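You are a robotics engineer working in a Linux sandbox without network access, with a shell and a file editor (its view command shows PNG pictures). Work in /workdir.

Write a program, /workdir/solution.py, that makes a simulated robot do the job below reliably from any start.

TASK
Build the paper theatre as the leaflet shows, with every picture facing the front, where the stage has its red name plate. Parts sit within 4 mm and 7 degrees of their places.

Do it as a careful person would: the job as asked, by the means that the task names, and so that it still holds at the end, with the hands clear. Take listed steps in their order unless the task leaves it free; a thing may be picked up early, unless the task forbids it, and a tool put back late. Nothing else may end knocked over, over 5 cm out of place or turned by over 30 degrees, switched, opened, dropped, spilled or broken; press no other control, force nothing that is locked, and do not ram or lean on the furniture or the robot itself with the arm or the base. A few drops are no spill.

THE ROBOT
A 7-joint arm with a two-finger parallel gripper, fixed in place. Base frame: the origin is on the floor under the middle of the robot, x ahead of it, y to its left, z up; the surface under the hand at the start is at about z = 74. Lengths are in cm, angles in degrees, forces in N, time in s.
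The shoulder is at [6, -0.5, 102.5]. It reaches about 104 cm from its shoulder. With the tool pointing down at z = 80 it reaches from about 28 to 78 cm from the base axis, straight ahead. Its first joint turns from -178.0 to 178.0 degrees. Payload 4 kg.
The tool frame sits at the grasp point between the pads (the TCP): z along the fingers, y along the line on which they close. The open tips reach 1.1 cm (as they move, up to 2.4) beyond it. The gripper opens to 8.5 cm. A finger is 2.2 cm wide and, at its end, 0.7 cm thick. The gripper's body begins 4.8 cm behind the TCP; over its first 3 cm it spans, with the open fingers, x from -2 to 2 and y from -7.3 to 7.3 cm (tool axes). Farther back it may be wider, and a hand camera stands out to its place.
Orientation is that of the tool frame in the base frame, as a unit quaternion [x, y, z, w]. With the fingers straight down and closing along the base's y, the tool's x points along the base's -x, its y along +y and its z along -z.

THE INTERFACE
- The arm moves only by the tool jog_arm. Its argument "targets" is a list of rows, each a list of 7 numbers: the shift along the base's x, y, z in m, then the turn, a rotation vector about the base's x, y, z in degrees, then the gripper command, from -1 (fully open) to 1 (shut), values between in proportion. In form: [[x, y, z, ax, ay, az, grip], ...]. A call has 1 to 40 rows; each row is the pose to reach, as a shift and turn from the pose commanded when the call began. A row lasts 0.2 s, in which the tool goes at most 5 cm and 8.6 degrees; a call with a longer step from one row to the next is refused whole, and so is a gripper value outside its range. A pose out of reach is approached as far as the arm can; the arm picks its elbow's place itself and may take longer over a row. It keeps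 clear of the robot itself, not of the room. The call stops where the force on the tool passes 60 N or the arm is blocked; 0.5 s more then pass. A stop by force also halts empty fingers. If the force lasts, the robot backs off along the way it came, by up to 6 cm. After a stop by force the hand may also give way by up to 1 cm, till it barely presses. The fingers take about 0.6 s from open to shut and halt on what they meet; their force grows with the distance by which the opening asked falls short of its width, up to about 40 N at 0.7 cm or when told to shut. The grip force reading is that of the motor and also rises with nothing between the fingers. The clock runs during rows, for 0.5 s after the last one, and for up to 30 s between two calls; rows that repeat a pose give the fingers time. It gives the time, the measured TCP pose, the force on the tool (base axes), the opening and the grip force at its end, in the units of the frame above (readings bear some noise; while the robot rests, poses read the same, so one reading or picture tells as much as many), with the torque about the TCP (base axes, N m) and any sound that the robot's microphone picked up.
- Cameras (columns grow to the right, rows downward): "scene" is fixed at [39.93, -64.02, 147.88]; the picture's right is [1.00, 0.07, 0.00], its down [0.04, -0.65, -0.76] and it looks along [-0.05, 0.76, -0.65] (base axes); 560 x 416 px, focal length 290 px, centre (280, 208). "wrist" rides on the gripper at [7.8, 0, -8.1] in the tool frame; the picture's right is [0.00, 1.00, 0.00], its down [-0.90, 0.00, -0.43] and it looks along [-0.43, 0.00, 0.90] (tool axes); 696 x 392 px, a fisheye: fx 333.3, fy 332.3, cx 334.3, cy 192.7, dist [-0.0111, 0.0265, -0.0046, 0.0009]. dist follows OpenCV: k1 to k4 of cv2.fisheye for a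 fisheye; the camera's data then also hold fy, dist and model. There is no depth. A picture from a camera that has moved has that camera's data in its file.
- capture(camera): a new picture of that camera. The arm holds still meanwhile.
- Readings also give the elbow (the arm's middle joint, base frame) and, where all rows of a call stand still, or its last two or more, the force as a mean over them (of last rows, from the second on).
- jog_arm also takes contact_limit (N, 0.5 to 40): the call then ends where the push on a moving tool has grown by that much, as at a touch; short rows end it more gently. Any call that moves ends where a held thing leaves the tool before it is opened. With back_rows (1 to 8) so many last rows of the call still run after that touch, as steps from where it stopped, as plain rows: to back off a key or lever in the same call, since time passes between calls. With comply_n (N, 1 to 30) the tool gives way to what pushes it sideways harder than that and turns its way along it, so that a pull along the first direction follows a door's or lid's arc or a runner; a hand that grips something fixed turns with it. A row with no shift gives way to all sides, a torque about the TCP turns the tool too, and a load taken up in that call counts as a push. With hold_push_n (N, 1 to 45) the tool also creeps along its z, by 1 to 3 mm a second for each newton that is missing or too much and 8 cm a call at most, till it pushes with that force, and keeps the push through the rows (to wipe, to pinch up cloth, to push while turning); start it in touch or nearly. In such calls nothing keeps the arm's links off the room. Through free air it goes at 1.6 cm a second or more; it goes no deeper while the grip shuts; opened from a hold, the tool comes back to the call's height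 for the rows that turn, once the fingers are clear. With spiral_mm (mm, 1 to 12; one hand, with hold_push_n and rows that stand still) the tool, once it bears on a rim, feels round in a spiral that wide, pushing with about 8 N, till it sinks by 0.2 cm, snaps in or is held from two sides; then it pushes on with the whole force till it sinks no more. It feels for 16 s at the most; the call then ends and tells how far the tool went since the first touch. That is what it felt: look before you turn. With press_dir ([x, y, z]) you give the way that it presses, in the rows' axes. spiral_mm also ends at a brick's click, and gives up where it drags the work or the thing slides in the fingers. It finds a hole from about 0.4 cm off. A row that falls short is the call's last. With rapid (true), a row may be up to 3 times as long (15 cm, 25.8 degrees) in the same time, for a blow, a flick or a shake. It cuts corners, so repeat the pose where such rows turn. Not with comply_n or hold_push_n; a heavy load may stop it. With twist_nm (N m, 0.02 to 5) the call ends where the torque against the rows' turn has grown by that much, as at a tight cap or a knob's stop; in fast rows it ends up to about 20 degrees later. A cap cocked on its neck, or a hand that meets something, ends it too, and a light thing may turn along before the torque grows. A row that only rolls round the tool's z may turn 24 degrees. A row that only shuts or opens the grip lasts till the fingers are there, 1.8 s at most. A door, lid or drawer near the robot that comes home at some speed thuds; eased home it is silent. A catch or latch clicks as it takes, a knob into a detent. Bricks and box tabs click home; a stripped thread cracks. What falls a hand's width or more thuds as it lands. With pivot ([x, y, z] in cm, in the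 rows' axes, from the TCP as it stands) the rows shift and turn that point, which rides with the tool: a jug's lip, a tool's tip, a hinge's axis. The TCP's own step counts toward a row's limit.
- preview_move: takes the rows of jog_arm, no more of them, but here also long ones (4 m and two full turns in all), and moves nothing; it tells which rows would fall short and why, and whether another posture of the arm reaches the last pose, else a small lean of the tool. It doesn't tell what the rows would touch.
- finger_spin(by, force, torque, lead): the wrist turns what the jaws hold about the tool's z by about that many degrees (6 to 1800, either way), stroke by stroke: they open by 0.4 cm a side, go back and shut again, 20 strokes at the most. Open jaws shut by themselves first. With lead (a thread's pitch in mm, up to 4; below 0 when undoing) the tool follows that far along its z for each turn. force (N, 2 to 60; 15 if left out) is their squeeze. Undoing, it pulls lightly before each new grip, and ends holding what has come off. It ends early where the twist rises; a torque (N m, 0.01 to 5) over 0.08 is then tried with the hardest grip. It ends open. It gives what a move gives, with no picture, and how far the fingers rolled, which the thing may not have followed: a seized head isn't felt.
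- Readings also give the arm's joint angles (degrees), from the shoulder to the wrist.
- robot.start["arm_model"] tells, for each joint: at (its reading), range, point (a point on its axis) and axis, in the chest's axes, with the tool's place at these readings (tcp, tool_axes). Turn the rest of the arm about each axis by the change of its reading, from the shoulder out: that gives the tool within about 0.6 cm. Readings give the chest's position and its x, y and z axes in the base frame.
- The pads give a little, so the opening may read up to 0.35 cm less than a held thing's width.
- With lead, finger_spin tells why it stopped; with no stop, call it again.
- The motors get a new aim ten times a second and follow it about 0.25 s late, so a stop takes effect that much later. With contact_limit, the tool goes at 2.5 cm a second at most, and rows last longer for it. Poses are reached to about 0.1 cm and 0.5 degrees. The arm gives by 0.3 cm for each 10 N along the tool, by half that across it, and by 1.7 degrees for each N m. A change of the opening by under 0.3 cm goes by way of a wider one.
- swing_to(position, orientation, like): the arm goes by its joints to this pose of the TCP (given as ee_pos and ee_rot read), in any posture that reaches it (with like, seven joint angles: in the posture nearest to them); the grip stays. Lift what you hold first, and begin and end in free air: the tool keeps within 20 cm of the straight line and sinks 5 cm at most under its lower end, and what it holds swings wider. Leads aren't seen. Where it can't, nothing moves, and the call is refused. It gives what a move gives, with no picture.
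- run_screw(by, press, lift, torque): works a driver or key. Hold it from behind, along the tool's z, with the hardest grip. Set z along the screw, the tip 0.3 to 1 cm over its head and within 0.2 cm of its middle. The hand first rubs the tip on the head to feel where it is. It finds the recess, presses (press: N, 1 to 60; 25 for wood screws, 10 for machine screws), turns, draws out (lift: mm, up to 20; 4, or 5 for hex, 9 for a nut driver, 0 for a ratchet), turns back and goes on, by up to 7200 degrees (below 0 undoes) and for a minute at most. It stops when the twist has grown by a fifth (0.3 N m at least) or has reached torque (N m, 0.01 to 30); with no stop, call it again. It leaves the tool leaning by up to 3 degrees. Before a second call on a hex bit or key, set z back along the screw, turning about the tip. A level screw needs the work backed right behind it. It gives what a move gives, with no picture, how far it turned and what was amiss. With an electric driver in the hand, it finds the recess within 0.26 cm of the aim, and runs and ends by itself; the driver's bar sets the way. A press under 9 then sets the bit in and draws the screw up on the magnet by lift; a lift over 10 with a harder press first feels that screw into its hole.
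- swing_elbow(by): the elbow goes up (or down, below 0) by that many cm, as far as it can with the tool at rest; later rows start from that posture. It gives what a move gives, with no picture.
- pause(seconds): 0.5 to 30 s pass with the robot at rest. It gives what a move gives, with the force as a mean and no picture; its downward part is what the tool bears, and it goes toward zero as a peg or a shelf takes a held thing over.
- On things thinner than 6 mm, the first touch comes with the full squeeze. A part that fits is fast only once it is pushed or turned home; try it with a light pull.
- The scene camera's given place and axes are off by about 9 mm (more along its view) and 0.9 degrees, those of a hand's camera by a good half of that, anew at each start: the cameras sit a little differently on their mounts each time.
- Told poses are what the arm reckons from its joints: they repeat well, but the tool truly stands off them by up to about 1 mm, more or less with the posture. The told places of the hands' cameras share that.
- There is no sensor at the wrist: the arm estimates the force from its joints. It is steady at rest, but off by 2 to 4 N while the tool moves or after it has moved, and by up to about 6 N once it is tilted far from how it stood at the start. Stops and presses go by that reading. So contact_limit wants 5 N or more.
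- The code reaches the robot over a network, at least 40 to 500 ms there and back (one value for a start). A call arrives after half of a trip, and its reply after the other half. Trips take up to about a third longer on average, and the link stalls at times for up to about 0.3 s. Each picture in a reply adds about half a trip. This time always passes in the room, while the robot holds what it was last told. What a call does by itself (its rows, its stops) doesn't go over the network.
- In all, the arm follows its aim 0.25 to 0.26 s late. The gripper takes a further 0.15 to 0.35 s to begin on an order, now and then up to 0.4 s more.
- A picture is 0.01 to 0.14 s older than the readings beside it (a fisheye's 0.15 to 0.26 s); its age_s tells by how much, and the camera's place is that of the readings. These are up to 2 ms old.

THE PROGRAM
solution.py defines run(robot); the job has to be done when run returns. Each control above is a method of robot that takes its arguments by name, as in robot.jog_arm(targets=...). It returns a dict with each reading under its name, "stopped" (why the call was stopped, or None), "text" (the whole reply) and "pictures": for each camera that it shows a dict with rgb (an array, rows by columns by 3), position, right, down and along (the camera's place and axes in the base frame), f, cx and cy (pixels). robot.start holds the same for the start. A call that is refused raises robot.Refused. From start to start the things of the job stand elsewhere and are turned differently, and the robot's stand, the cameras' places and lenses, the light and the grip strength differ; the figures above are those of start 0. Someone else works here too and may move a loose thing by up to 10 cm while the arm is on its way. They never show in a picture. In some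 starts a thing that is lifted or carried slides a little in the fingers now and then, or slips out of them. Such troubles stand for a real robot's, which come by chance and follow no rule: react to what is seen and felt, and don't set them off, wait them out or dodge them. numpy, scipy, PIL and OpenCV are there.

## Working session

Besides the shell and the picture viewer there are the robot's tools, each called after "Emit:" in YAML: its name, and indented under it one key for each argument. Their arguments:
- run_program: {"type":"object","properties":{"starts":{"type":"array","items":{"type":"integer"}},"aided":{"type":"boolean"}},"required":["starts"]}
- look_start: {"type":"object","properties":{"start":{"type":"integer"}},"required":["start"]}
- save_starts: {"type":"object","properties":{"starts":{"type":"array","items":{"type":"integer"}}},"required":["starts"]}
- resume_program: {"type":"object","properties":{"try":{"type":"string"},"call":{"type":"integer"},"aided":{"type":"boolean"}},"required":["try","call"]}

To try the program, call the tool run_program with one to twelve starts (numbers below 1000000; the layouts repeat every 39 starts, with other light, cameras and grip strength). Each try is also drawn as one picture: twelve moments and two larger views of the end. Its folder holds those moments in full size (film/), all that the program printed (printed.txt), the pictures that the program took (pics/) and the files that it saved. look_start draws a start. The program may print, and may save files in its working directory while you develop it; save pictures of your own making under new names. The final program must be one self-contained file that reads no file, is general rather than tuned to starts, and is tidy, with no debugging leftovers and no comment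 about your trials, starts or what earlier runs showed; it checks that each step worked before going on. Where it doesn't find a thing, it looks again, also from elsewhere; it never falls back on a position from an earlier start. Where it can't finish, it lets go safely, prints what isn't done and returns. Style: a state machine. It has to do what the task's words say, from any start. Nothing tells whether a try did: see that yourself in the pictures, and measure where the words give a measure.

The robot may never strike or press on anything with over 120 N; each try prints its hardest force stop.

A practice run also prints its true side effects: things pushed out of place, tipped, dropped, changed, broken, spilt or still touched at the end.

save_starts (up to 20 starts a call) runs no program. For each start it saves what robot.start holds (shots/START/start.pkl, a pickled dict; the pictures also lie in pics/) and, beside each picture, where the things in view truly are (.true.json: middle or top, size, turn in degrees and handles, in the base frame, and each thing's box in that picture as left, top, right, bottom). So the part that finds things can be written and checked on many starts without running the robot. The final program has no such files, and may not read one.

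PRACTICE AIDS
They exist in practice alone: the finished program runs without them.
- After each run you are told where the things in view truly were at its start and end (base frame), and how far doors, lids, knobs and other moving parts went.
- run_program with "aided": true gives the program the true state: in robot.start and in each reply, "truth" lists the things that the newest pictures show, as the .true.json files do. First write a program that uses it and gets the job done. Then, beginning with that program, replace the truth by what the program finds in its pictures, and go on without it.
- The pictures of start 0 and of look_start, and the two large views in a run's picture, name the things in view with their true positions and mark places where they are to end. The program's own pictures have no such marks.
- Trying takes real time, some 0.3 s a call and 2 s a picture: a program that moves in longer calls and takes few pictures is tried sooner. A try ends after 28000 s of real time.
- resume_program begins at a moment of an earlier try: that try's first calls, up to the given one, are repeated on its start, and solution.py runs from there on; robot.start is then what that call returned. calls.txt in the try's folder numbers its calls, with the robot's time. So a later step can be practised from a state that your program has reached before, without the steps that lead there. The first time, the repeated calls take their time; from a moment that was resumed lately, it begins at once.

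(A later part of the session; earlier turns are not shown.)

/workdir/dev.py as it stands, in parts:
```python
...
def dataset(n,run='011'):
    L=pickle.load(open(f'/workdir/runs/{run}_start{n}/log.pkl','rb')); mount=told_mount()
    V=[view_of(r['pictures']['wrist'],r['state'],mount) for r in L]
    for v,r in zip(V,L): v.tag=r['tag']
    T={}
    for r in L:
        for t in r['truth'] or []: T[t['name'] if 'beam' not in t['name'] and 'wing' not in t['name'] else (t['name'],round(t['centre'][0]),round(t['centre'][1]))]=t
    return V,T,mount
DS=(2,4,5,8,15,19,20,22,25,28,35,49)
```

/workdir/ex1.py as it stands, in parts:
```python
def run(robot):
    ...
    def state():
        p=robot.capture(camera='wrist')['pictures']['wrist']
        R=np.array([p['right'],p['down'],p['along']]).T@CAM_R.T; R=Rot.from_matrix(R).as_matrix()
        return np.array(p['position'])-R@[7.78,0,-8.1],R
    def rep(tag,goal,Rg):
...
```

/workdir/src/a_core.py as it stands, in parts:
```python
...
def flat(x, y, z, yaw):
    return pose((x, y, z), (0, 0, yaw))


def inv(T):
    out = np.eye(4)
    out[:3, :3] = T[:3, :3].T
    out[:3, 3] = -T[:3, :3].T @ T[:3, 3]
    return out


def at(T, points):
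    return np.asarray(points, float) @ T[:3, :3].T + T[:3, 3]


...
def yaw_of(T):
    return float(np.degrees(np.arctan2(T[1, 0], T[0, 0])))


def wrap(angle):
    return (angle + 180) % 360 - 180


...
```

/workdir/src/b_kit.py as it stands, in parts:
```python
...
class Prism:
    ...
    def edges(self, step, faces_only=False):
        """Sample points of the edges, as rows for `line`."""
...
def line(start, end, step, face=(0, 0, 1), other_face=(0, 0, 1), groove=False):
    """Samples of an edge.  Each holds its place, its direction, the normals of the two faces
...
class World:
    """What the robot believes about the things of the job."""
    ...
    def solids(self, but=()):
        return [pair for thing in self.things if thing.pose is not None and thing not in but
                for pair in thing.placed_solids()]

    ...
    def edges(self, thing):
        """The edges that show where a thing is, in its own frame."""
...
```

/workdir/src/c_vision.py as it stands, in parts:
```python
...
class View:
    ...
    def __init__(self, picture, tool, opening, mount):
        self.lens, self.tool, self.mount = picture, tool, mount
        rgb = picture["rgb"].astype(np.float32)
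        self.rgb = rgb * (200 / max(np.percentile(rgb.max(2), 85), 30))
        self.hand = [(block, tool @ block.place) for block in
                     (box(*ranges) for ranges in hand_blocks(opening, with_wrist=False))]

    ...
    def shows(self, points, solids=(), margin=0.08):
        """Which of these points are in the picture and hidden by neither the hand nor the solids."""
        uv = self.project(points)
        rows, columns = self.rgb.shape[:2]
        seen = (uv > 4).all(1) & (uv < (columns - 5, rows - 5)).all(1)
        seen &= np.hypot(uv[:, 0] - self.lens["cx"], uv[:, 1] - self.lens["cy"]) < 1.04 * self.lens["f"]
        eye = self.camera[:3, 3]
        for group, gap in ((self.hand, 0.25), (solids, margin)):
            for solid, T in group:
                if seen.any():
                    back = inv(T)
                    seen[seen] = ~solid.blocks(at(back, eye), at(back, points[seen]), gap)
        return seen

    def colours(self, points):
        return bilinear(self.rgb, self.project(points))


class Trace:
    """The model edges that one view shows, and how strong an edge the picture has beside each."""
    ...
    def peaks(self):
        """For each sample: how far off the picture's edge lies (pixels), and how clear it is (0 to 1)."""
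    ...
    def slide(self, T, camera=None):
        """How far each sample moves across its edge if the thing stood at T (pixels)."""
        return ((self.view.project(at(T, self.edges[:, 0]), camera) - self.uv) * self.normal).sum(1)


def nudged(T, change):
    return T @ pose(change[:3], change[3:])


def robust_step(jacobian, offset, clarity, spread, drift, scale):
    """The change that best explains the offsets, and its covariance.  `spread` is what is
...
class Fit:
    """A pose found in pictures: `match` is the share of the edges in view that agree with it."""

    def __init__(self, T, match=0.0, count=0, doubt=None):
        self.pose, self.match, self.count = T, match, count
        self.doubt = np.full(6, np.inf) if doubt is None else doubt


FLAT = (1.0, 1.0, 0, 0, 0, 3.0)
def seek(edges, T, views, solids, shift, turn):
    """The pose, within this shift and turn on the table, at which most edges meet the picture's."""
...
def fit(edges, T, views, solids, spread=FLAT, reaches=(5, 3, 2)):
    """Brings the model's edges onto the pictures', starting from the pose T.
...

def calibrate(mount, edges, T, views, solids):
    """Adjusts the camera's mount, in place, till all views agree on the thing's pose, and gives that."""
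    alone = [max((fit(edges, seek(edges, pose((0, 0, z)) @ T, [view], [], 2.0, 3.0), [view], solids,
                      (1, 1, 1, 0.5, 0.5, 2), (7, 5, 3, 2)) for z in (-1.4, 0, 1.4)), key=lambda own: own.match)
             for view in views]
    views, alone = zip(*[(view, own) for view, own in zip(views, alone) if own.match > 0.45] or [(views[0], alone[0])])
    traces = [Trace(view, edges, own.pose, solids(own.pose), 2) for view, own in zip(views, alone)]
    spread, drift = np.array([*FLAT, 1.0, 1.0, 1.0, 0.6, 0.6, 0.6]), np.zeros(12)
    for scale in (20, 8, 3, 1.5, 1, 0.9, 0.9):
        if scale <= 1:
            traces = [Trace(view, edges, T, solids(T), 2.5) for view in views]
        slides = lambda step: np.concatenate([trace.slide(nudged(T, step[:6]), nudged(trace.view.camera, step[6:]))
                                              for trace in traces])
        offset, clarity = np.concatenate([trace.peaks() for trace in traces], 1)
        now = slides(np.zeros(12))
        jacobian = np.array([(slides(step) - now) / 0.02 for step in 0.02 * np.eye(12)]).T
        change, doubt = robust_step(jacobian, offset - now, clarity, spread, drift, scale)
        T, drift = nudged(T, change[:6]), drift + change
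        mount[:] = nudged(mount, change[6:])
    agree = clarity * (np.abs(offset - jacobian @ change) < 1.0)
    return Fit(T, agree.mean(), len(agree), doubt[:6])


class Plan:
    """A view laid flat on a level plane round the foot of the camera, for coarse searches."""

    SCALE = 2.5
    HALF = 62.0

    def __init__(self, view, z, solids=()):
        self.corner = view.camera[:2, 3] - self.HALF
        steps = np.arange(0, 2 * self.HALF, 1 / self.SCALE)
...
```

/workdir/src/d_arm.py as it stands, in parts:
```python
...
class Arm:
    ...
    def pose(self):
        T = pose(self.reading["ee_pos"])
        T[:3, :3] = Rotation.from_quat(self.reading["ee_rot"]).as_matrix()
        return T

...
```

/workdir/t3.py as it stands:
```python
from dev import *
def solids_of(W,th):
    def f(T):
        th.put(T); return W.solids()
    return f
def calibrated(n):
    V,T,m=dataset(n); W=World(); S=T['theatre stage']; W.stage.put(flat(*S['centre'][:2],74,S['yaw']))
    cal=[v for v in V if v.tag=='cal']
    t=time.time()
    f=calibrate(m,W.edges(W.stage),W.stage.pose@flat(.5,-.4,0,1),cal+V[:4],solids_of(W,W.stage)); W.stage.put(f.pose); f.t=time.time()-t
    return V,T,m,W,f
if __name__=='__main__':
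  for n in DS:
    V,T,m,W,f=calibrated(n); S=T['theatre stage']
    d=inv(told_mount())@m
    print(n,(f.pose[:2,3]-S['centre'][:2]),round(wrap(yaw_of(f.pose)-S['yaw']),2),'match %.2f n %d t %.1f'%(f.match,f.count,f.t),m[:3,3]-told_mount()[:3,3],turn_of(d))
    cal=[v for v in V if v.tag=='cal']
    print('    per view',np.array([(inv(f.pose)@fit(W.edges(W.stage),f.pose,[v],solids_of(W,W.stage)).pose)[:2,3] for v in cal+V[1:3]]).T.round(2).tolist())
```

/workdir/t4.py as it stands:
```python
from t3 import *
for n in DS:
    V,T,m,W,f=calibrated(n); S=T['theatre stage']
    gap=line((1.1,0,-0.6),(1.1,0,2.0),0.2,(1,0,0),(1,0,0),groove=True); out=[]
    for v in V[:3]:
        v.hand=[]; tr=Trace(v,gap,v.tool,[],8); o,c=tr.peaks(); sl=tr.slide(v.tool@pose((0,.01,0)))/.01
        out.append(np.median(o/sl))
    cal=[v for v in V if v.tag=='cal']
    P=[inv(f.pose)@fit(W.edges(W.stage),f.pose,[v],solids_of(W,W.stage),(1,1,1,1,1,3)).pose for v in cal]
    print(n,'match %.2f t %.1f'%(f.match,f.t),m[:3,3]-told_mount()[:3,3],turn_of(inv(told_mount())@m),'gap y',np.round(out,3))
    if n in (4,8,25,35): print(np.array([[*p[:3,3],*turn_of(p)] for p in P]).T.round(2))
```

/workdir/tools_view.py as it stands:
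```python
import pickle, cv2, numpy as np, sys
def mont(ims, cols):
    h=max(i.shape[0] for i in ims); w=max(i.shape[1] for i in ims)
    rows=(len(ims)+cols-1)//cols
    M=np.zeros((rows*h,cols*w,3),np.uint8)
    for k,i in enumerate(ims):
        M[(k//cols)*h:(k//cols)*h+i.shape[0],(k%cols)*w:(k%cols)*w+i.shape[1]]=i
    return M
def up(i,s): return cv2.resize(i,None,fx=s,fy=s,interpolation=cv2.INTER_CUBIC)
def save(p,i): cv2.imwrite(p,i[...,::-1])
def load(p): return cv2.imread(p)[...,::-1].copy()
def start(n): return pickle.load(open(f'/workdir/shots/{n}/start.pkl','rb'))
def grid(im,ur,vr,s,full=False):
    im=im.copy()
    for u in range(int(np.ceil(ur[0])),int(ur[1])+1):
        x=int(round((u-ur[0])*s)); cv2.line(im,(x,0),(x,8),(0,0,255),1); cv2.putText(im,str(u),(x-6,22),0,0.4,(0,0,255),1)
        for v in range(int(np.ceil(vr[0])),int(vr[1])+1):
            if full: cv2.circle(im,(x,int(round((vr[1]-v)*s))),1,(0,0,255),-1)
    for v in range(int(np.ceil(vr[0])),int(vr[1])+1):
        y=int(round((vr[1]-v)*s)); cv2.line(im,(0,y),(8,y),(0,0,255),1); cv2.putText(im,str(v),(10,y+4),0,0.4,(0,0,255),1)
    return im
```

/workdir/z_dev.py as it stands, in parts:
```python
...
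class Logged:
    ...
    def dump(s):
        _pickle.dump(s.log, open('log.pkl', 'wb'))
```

```bash
cd /workdir && cat > t5.py <<'E'
from t3 import *
from scipy.optimize import least_squares
for n in (8,4,25,35,49,5):
    V,T,m,W,f=calibrated(n)
    L=pickle.load(open(f'runs/011_start{n}/log.pkl','rb'))
    print(n,{k:V[0].lens[k] for k in ('f','fy','cx','cy','dist')})
    idx=list(range(5,13))+[1,2]; cal=[V[i] for i in idx]; sf=solids_of(W,W.stage)
    own=[fit(W.edges(W.stage),f.pose,[v],sf,(1,1,1,1,1,3),(6,4,3,2)).pose for v in cal]
    tr=[Trace(v,W.edges(W.stage),o,sf(o),2.5) for v,o in zip(cal,own)]
    pk=[t.peaks() for t in tr]
    base=dict(V[0].lens)
    def res(x,mode,lens,nuis):
        out=[]
        for j,(t,(o,c),i) in enumerate(zip(tr,pk,idx)):
            v=t.view; v.lens=dict(base)
            if lens: v.lens.update(f=base['f']*(1+x[10]/100),fy=base['fy']*(1+x[10]/100),cx=base['cx']+x[11],cy=base['cy']+x[12],dist=np.array(base['dist'])+[x[13]/100,0,0,0])
            tool=v.tool.copy()
            if mode=='cam': tool[:3,3]=np.array(L[i]['pictures']['wrist']['position'])-tool[:3,:3]@[7.78,0,-8.1]
            if nuis: tool[:3,3]+=x[14+3*j:17+3*j]
            out.append((o-t.slide(f.pose@flat(x[0],x[1],0,x[2]),nudged(tool@m,x[3:9])))*np.sqrt(c))
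            v.lens=base
        return np.concatenate(out+[x*.01,x[14:]*10])
    for mode,lens,nuis in (('ee',0,0),('cam',0,0),('ee',1,0),('ee',0,1),('ee',1,1)):
        r=least_squares(res,np.zeros(44 if nuis else 14),loss='cauchy',f_scale=.5,args=(mode,lens,nuis),max_nfev=15)
        print('  ',mode,lens,nuis,'med %.3f'%np.median(abs(r.fun)),r.x[:14].round(2))
        if nuis and lens: print(r.x[14:].reshape(-1,3).T.round(2))
E
python3 t5.py
```

```text
8 {'f': 333.3, 'fy': 332.3, 'cx': 334.3, 'cy': 192.7, 'dist': array([-0.011,  0.026, -0.005,  0.001])}
   ee 0 0 med 0.331 [ 0.01  0.    0.37 -0.07  0.   -0.    0.02  0.21 -0.38  0.    0.    0.    0.    0.  ]
   cam 0 0 med 0.391 [ 0.13 -0.03  0.34 -0.02 -0.09 -0.04  0.03  0.14 -0.39  0.    0.    0.    0.    0.  ]
   ee 1 0 med 0.280 [ 0.01  0.01  0.21 -0.11  0.06 -0.2  -1.21 -0.29 -0.22  0.    0.79 -3.19  7.7  -0.22]
   ee 0 1 med 0.162 [ 0.    0.01 -1.31  0.15  0.1  -0.01  0.27 -0.53  1.23 -0.    0.   -0.    0.    0.  ]
   ee 1 1 med 0.156 [-0.   -0.   -0.01 -0.05  0.18 -0.17 -0.58 -0.23  0.05  0.    0.67 -1.89  5.71 -0.32]
[[-0.13  0.   -0.05  0.03 -0.14  0.02  0.03  0.    0.07 -0.14]
 [-0.01  0.02 -0.    0.14 -0.02  0.02  0.04 -0.02 -0.   -0.03]
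 [-0.07  0.03 -0.06  0.06 -0.1  -0.01  0.02 -0.04  0.06  0.01]]
4 {'f': 333.3, 'fy': 332.3, 'cx': 334.3, 'cy': 192.7, 'dist': array([-0.011,  0.026, -0.005,  0.001])}
   ee 0 0 med 0.435 [-0.   -0.    0.    0.02  0.05  0.    0.11 -0.03  0.    0.    0.    0.    0.    0.  ]
   cam 0 0 med 0.424 [ 0.11 -0.02 -0.07  0.02 -0.03 -0.    0.17 -0.05  0.07  0.    0.    0.    0.    0.  ]
   ee 1 0 med 0.380 [-0.03  0.   -0.05  0.15  0.05  0.3   1.27 -0.1  -0.09  0.   -1.2   1.06 -6.46  0.44]
   ee 0 1 med 0.138 [ 0.03 -0.02  0.05  0.07 -0.01  0.02 -0.03 -0.11 -0.11 -0.    0.   -0.   -0.    0.  ]
   ee 1 1 med 0.132 [ 0.01 -0.01  0.28  0.06 -0.01 -0.16 -0.31  0.45 -0.31 -0.    0.77  3.08  1.33 -0.09]
[[ 0.08  0.01 -0.03 -0.15  0.03  0.03 -0.14 -0.   -0.   -0.08]
 [-0.01  0.01  0.05  0.06 -0.01 -0.03  0.01 -0.03 -0.02  0.18]
 [-0.06  0.03  0.03  0.   -0.04 -0.01 -0.05 -0.    0.19  0.36]]
25 {'f': 333.3, 'fy': 332.3, 'cx': 334.3, 'cy': 192.7, 'dist': array([-0.011,  0.026, -0.005,  0.001])}
   ee 0 0 med 0.204 [ 0.01  0.    0.04 -0.01  0.   -0.   -0.01  0.04 -0.01  0.    0.    0.    0.    0.  ]
   cam 0 0 med 0.291 [ 0.1   0.05  0.01  0.04 -0.07 -0.02  0.06 -0.05  0.01  0.    0.    0.    0.    0.  ]
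   ee 1 0 med 0.201 [ 0.    0.   -0.06 -0.02  0.01 -0.03 -0.28 -0.58  0.05 -0.    0.14 -3.59  1.69 -0.2 ]
   ee 0 1 med 0.118 [-0.01  0.   -0.09 -0.    0.07 -0.    0.16 -0.03  0.09  0.   -0.    0.   -0.    0.  ]
   ee 1 1 med 0.100 [-0.01  0.   -0.04  0.02  0.09 -0.2  -0.27  0.37  0.06 -0.    0.73  2.51  2.56 -0.11]
[[-0.01 -0.02  0.02  0.04 -0.01  0.01 -0.01  0.02  0.   -0.08]
 [ 0.01 -0.03  0.01  0.03 -0.11  0.02  0.07 -0.01 -0.05 -0.  ]
 [ 0.01  0.04  0.    0.02 -0.06 -0.05 -0.03 -0.1   0.29  0.02]]
35 {'f': 333.3, 'fy': 332.3, 'cx': 334.3, 'cy': 192.7, 'dist': array([-0.011,  0.026, -0.005,  0.001])}
   ee 0 0 med 0.247 [-0.   -0.   -0.2  -0.01  0.03 -0.01  0.07  0.01  0.21  0.    0.    0.    0.    0.  ]
   cam 0 0 med 0.242 [ 0.03  0.12 -0.19 -0.01 -0.06 -0.    0.1   0.01  0.17  0.    0.    0.    0.    0.  ]
   ee 1 0 med 0.219 [ 0.01 -0.   -0.21 -0.04  0.02 -0.12  0.26 -0.78  0.19  0.    0.5  -5.   -1.18 -0.02]
   ee 0 1 med 0.108 [-0.02  0.   -0.43  0.03  0.15 -0.    0.36 -0.09  0.43  0.    0.    0.    0.    0.  ]
   ee 1 1 med 0.101 [-0.01  0.   -0.28  0.01  0.17 -0.16 -0.11  0.24  0.29 -0.    0.66  1.7   2.79 -0.23]
[[-0.02 -0.06  0.01  0.02  0.    0.02  0.06 -0.   -0.05 -0.16]
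 [ 0.04 -0.02  0.05 -0.01 -0.02  0.09  0.03  0.   -0.06 -0.07]
 [-0.   -0.02  0.03  0.03 -0.02 -0.03 -0.02 -0.03  0.15  0.05]]
49 {'f': 333.3, 'fy': 332.3, 'cx': 334.3, 'cy': 192.7, 'dist': array([-0.011,  0.026, -0.005,  0.001])}
   ee 0 0 med 0.177 [-0.    0.   -0.05 -0.02  0.01  0.    0.02  0.04  0.06  0.    0.    0.    0.    0.  ]
   cam 0 0 med 0.185 [ 0.1  -0.08  0.03 -0.04 -0.06 -0.02  0.04  0.1  -0.02  0.    0.    0.    0.    0.  ]
   ee 1 0 med 0.171 [-0.    0.   -0.08 -0.02  0.01 -0.03  0.14 -0.45  0.06 -0.    0.06 -2.82 -0.66  0.4 ]
   ee 0 1 med 0.116 [-0.01 -0.01 -0.08  0.01  0.07  0.    0.16 -0.04  0.05 -0.   -0.   -0.   -0.    0.  ]
   ee 1 1 med 0.114 [-0.01 -0.01  0.14  0.01  0.11 -0.09 -0.1   0.45 -0.13 -0.    0.3   2.61  1.87  0.2 ]
[[-0.01  0.02  0.    0.02 -0.04  0.01  0.03  0.03 -0.09 -0.03]
 [-0.01  0.01  0.01  0.04 -0.    0.02  0.01 -0.02 -0.07 -0.06]
 [ 0.01  0.05  0.02 -0.02 -0.08 -0.03 -0.02 -0.03  0.    0.16]]
5 {'f': 333.3, 'fy': 332.3, 'cx': 334.3, 'cy': 192.7, 'dist': array([-0.011,  0.026, -0.005,  0.001])}
   ee 0 0 med 0.270 [ 0.   -0.   -0.03  0.01  0.01 -0.    0.03 -0.03  0.03  0.    0.    0.    0.    0.  ]
   cam 0 0 med 0.222 [-0.12 -0.08 -0.02 -0.01 -0.07 -0.02  0.09  0.01  0.    0.    0.    0.    0.    0.  ]
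   ee 1 0 med 0.250 [ 0.   -0.   -0.04  0.    0.02 -0.04 -0.21  0.03  0.04  0.    0.33  0.24  1.4  -0.56]
   ee 0 1 med 0.129 [ 0.   -0.01 -0.03  0.02  0.09  0.    0.23 -0.05 -0.    0.    0.    0.    0.   -0.  ]
   ee 1 1 med 0.118 [ 0.01 -0.01  0.17  0.03  0.11 -0.13 -0.18  0.58 -0.16  0.    0.55  3.65  2.63 -0.09]
[[-0.05  0.03  0.01 -0.09  0.01  0.01  0.04  0.02 -0.13 -0.2 ]
 [ 0.    0.04 -0.    0.02  0.01  0.03 -0.01 -0.02 -0.17 -0.02]
 [ 0.05  0.01  0.02 -0.02 -0.05 -0.04 -0.   -0.04  0.01  0.03]]
```

```bash
cd /workdir && python3 - <<'E'
s=open('src/c_vision.py').read()
a=s.index('def calibrate('); b=s.index('class Plan')
s=s[:a]+'''FINGER_GAP = line((1.1, 0, -0.6), (1.1, 0, 2.0), 0.05, (1, 0, 0), (1, 0, 0), groove=True)


def calibrate(mount, edges, T, views, solids):
    """Adjusts the camera's mount, in place, till all views agree on the thing's pose and on where
    the shut fingers meet.  Each view may be a little off its told pose.  Gives the thing's pose."""
    alone = [max((fit(edges, seek(edges, pose((0, 0, z)) @ T, [view], [], 2.0, 3.0), [view], solids,
                      (1, 1, 1, 0.5, 0.5, 2), (7, 5, 3, 2)) for z in (-1.4, 0, 1.4)), key=lambda own: own.match)
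             for view in views]
    traces = [Trace(view, edges, own.pose, solids(own.pose), 2) for view, own in zip(views, alone) if own.match > 0.45]
    if len(traces) < 5:
        return Fit(T)
    views = [trace.view for trace in traces]
    spread = np.array([*FLAT, 1.0, 1.0, 1.0, 0.6, 0.6, 0.6] + [0.06] * 6 * len(views))
    drift, steps = np.zeros(len(spread)), 0.02 * np.eye(6)
    for scale in (20, 8, 3, 1.5, 1, 0.9, 0.9):
        offset, clarity, jacobian = [], [], []
        for i, view in enumerate(views):
            own = Trace(view, edges, T, solids(T), 2.5) if scale <= 1 else traces[i]
            gap = [Trace(view, FINGER_GAP, view.tool, None, 4)] if scale <= 1 and view.opening < 0.1 else []
            for trace, place in zip([own] + gap, (T, view.tool)):
                now, (found, clear) = trace.slide(place), trace.peaks()
                rows = np.zeros((len(now), len(spread)))
                rows[:, 6:12] = np.array([trace.slide(place, nudged(view.camera, step)) - now for step in steps]).T / 0.02
                if trace is own:
                    rows[:, :6] = np.array([trace.slide(nudged(T, step)) - now for step in steps]).T / 0.02
                    rows[:, 12 + 6 * i:18 + 6 * i] = rows[:, 6:12]
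                offset, clarity, jacobian = offset + [found - now], clarity + [clear], jacobian + [rows]
        offset, clarity, jacobian = map(np.concatenate, (offset, clarity, jacobian))
        change, doubt = robust_step(jacobian, offset, clarity, spread, drift, scale)
        T, drift = nudged(T, change[:6]), drift + change
        mount[:] = nudged(mount, change[6:12])
        for view, slip in zip(views, change[12:].reshape(-1, 6)):
            view.tool = nudged(view.camera, slip) @ inv(mount)
    agree = clarity * (np.abs(offset - jacobian @ change) < 1.0)
    return Fit(T, agree.mean(), len(agree), doubt[:6])


'''+s[b:]
s=s.replace("self.lens, self.tool, self.mount = picture, tool, mount","self.lens, self.tool, self.opening, self.mount = picture, tool, opening, mount")
s=s.replace('''        """Which of these points are in the picture and hidden by neither the hand nor the solids."""''','''        """Which of these points are in the picture and hidden by neither the hand nor the solids.
        With None for the solids, the hand hides nothing either."""''')
s=s.replace("for group, gap in ((self.hand, 0.25), (solids, margin)):","for group, gap in ((self.hand, 0.25), (solids, margin)) if solids is not None else ():")
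open('src/c_vision.py','w').write(s)
E
sed -i 's/^    if n in (4,8,25,35).*//' t4.py; python3 t4.py
python3 - <<'E'
from t3 import *
ims=[]
for n in (2,15,22,8):
    V,T,m,W,f=calibrated(n); L=T['leaflet']; print(wrap(yaw_of(f.pose)-T['theatre stage']['yaw']))
    F=flat(*L['centre'][:2],74,L['yaw'])@pose((0,-9.65,0),(67.4-90,0,0))
    u,v=np.meshgrid(np.arange(-24,24,1/12),np.arange(32,-3,-1/12))
    P=at(F,np.stack([u,0*u,v],-1))
    im=np.clip(V[4].colours(P),0,255).astype(np.uint8)
    for x in range(-24,24,3):
        for z in range(-3,32,3): cv2.circle(im,((x+24)*12,(32-z)*12),1 if x and z else 2,(0,0,255),-1)
    ims.append(im)
save('v/a.png',mont(ims,2))
E
```

```text
2 match 0.88 t 1.8 [-0.173  0.118  0.273] [ 0.098 -0.299  0.659] gap y [ 0.017  0.015 -0.008]
4 match 0.91 t 1.9 [ 0.025 -0.175 -0.536] [ 0.119 -0.037  0.14 ] gap y [ 0.017 -0.011 -0.013]
5 match 0.88 t 1.7 [-1.061  0.095  0.655] [-0.232 -0.124 -0.601] gap y [ 0.005 -0.024 -0.004]
8 match 0.88 t 2.1 [-0.073 -0.207 -1.285] [ 0.093 -0.221 -0.228] gap y [ 0.016 -0.015  0.018]
15 match 0.88 t 2.2 [0.02  0.137 0.699] [0.167 0.048 0.182] gap y [-0.002  0.023 -0.002]
19 match 0.89 t 2.0 [-0.67   0.211 -0.244] [-0.207  0.435  0.107] gap y [-0.018 -0.018  0.011]
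20 match 0.90 t 1.9 [-0.072 -0.006  0.777] [-0.317 -0.003 -0.206] gap y [ 0.003  0.    -0.   ]
22 match 0.87 t 1.9 [-0.235 -0.32   0.163] [ 0.326 -0.11  -0.114] gap y [-0.032  0.002  0.003]
25 match 0.90 t 1.8 [-0.54  -0.033 -0.614] [ 0.084 -0.211 -0.151] gap y [ 0.003  0.004 -0.02 ]
28 match 0.88 t 1.8 [-0.543  0.222  0.429] [-0.382  0.281 -0.032] gap y [-0.007 -0.005 -0.006]
35 match 0.89 t 1.9 [-0.082  0.002 -0.191] [-0.356  0.006  0.036] gap y [ 0. -0.  0.]
49 match 0.87 t 2.0 [-1.017 -0.164  1.226] [ 0.122 -0.241  0.294] gap y [-0.003 -0.005  0.027]
0.531458439937353
-0.20841754302733762
-0.42250694735861316
0.38843086282670924
```

View /workdir/v/a.png

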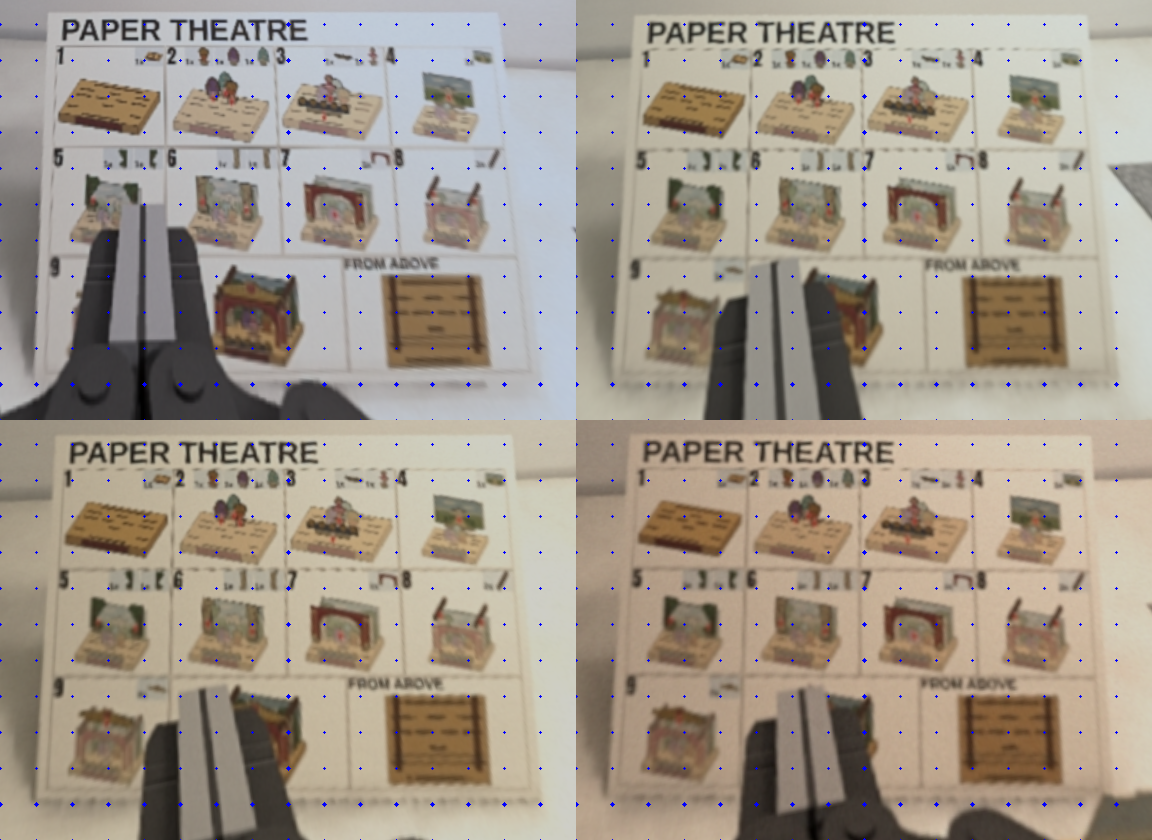

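```bash
cd /workdir; python3 - <<'E'
from t3 import *
C={}
for n in DS:
    V,T,m,W,f=calibrated(n); C[n]=(m.copy(),f.pose)
pickle.dump(C,open('cal.pkl','wb'))
ims=[]
for n in (2,15,25,49,20,22):
    V,T,m=dataset(n); m[:]=C[n][0]
    for v in V[-2:]: ims.append(np.clip(v.rgb[:,150:520]*1.15,0,255).astype(np.uint8))
save('v/a.png',mont(ims,4))
E
```

```text
(no output)
```

View /workdir/v/a.png

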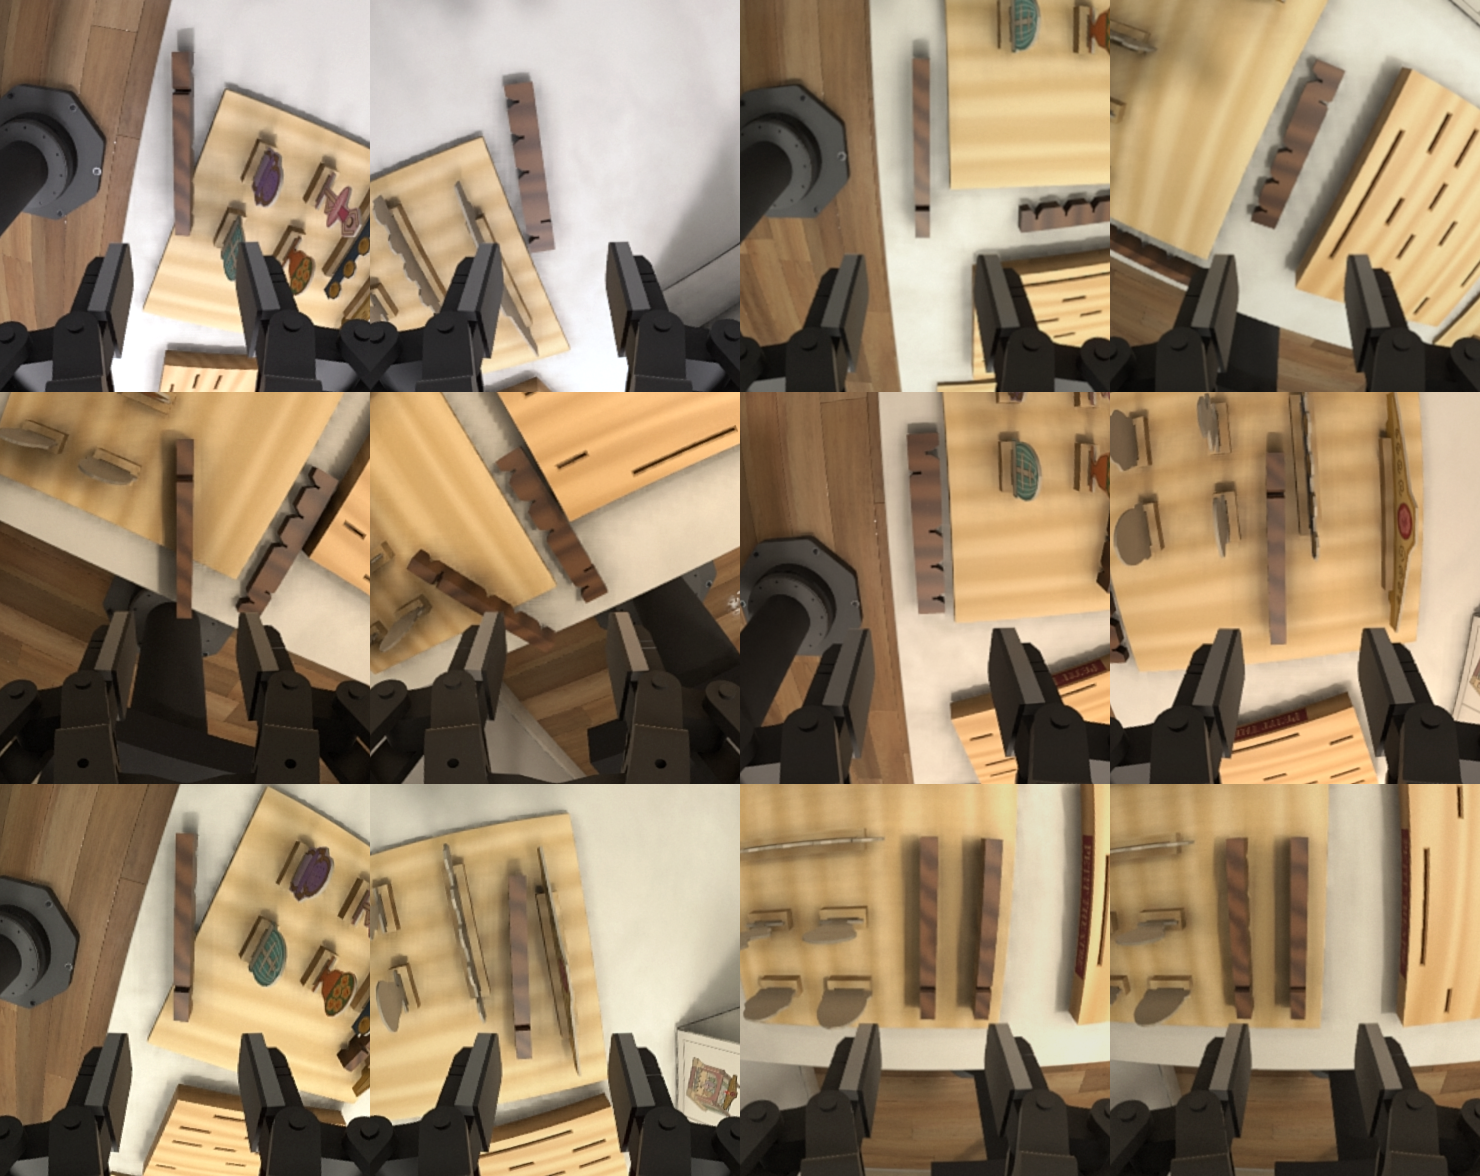

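```bash
cd /workdir && cat >> dev.py <<'E'
def beam_truth(t):
    return flat(*t['centre'],t['yaw']+90)
E
python3 - <<'E'
from t3 import *
C=pickle.load(open('cal.pkl','rb'))
ims=[]
for n,i in ((2,-1),(15,-1),(49,-2),(22,-1)):
    V,T,m=dataset(n); m[:]=C[n][0]; W=World(); b=W.beams[0]
    t=[t for k,t in T.items() if 'beam' in k[0] and (t['tilt']==90 or n==22)][-1]
    best=max((fit(b.edges,beam_truth(t)@pose(turn=(r,0,0)),[V[i]],lambda T:[],reaches=(8,5,3,2)) for r in ((90,) if n!=22 else (0,))),key=lambda f:f.match)
    F=best.pose; print(t,best.match,F[:3,3],yaw_of(F))
    s=90
    u,v=np.meshgrid(np.arange(-7.8,7.8,1/s),np.arange(1.6,-1.6,-1/s))
    P=at(F,np.stack([u,0*u+.6,v],-1)) if n!=22 else at(F,np.stack([u,v,0*u+1.1],-1))
    im=np.clip(V[i].colours(P)*1.5,0,255).astype(np.uint8)
    ims.append(grid(im,(-7.8,7.8),(-1.6,1.6),s,True))
save('v/a.png',mont(ims,1))
E
```

```text
{'name': 'roof beam', 'centre': [71.7, 33.9, 74.6], 'size': [1.2, 14.2, 2.2], 'yaw': -22.0, 'tilt': 90, 'foot_top_z': [74.0, 75.2]} 0.2519521793529512 [71.701 33.903 74.451] 68.00000000000001
{'name': 'roof beam', 'centre': [62.2, 17.6, 74.6], 'size': [1.2, 14.2, 2.2], 'yaw': -63.0, 'tilt': 90, 'foot_top_z': [74.0, 75.2]} 0.14590659788464783 [62.107 17.553 74.147] 27.000000000000004
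{'name': 'roof beam', 'centre': [46.2, 43.7, 74.6], 'size': [1.2, 14.2, 2.2], 'yaw': 178.0, 'tilt': 90, 'foot_top_z': [74.0, 75.2]} 0.2869631430711942 [46.199 43.66  74.869] -91.99999999999999
{'name': 'roof beam', 'centre': [58.2, 17.9, 75.9], 'size': [1.2, 14.2, 2.2], 'yaw': -90.0, 'tilt': 0, 'foot_top_z': [74.8, 77.0]} 0.8978597020693854 [58.299 17.955 75.9  ] -0.3585804366565567
```

View /workdir/v/a.png

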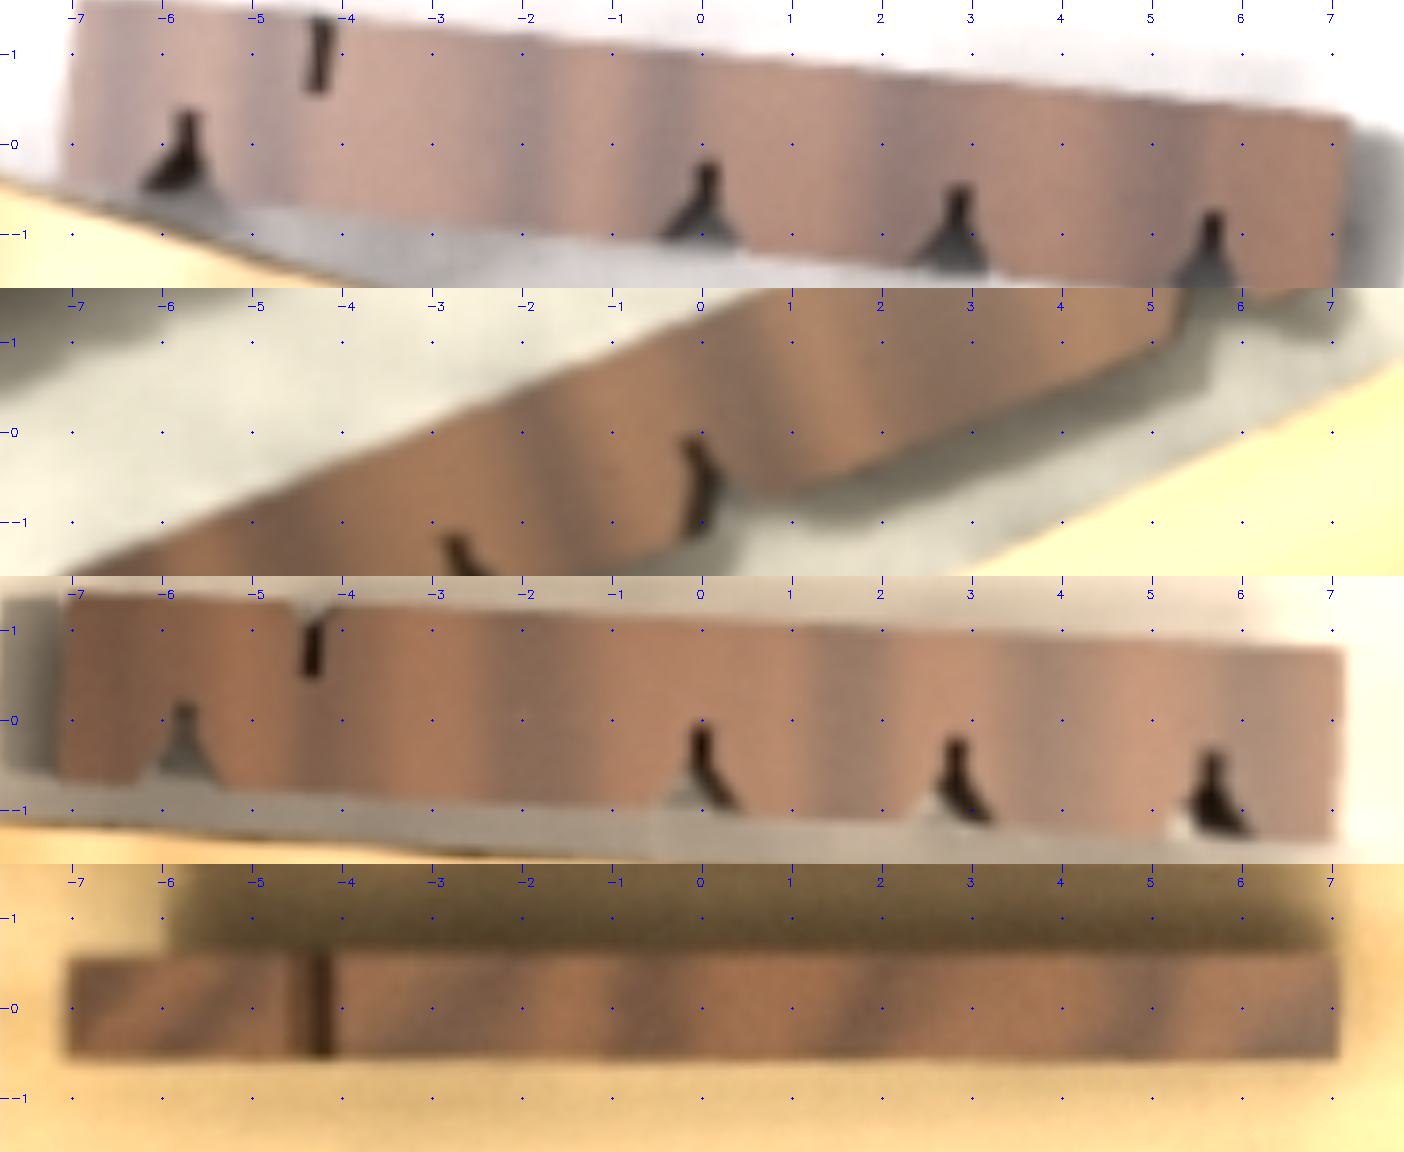

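```bash
cd /workdir && python3 - <<'E'
from t3 import *
C=pickle.load(open('cal.pkl','rb'))
ims=[]
for n in (22,8):
    V,T,m=dataset(n); m[:]=C[n][0]; L=T['leaflet']
    F=flat(*L['centre'][:2],74,L['yaw'])@pose((0,-9.65,0),(60-90,0,0))
    s=16
    u,v=np.meshgrid(np.arange(-23,23,1/s),np.arange(32,-2,-1/s))
    im=np.clip(V[4].colours(at(F,np.stack([u,0*u,v],-1))),0,255).astype(np.uint8)
    for x in range(-22,23,2):
        cv2.putText(im,str(x),((x+23)*s-8,10),0,.35,(0,0,255))
        for z in range(0,32,2): cv2.circle(im,((x+23)*s,(32-z)*s),1,(0,0,255),-1); cv2.putText(im,str(z),(0,(32-z)*s+3),0,.35,(0,0,255))
    ims.append(im)
save('v/a.png',mont(ims,2))
E
```

```text
(no output)
```

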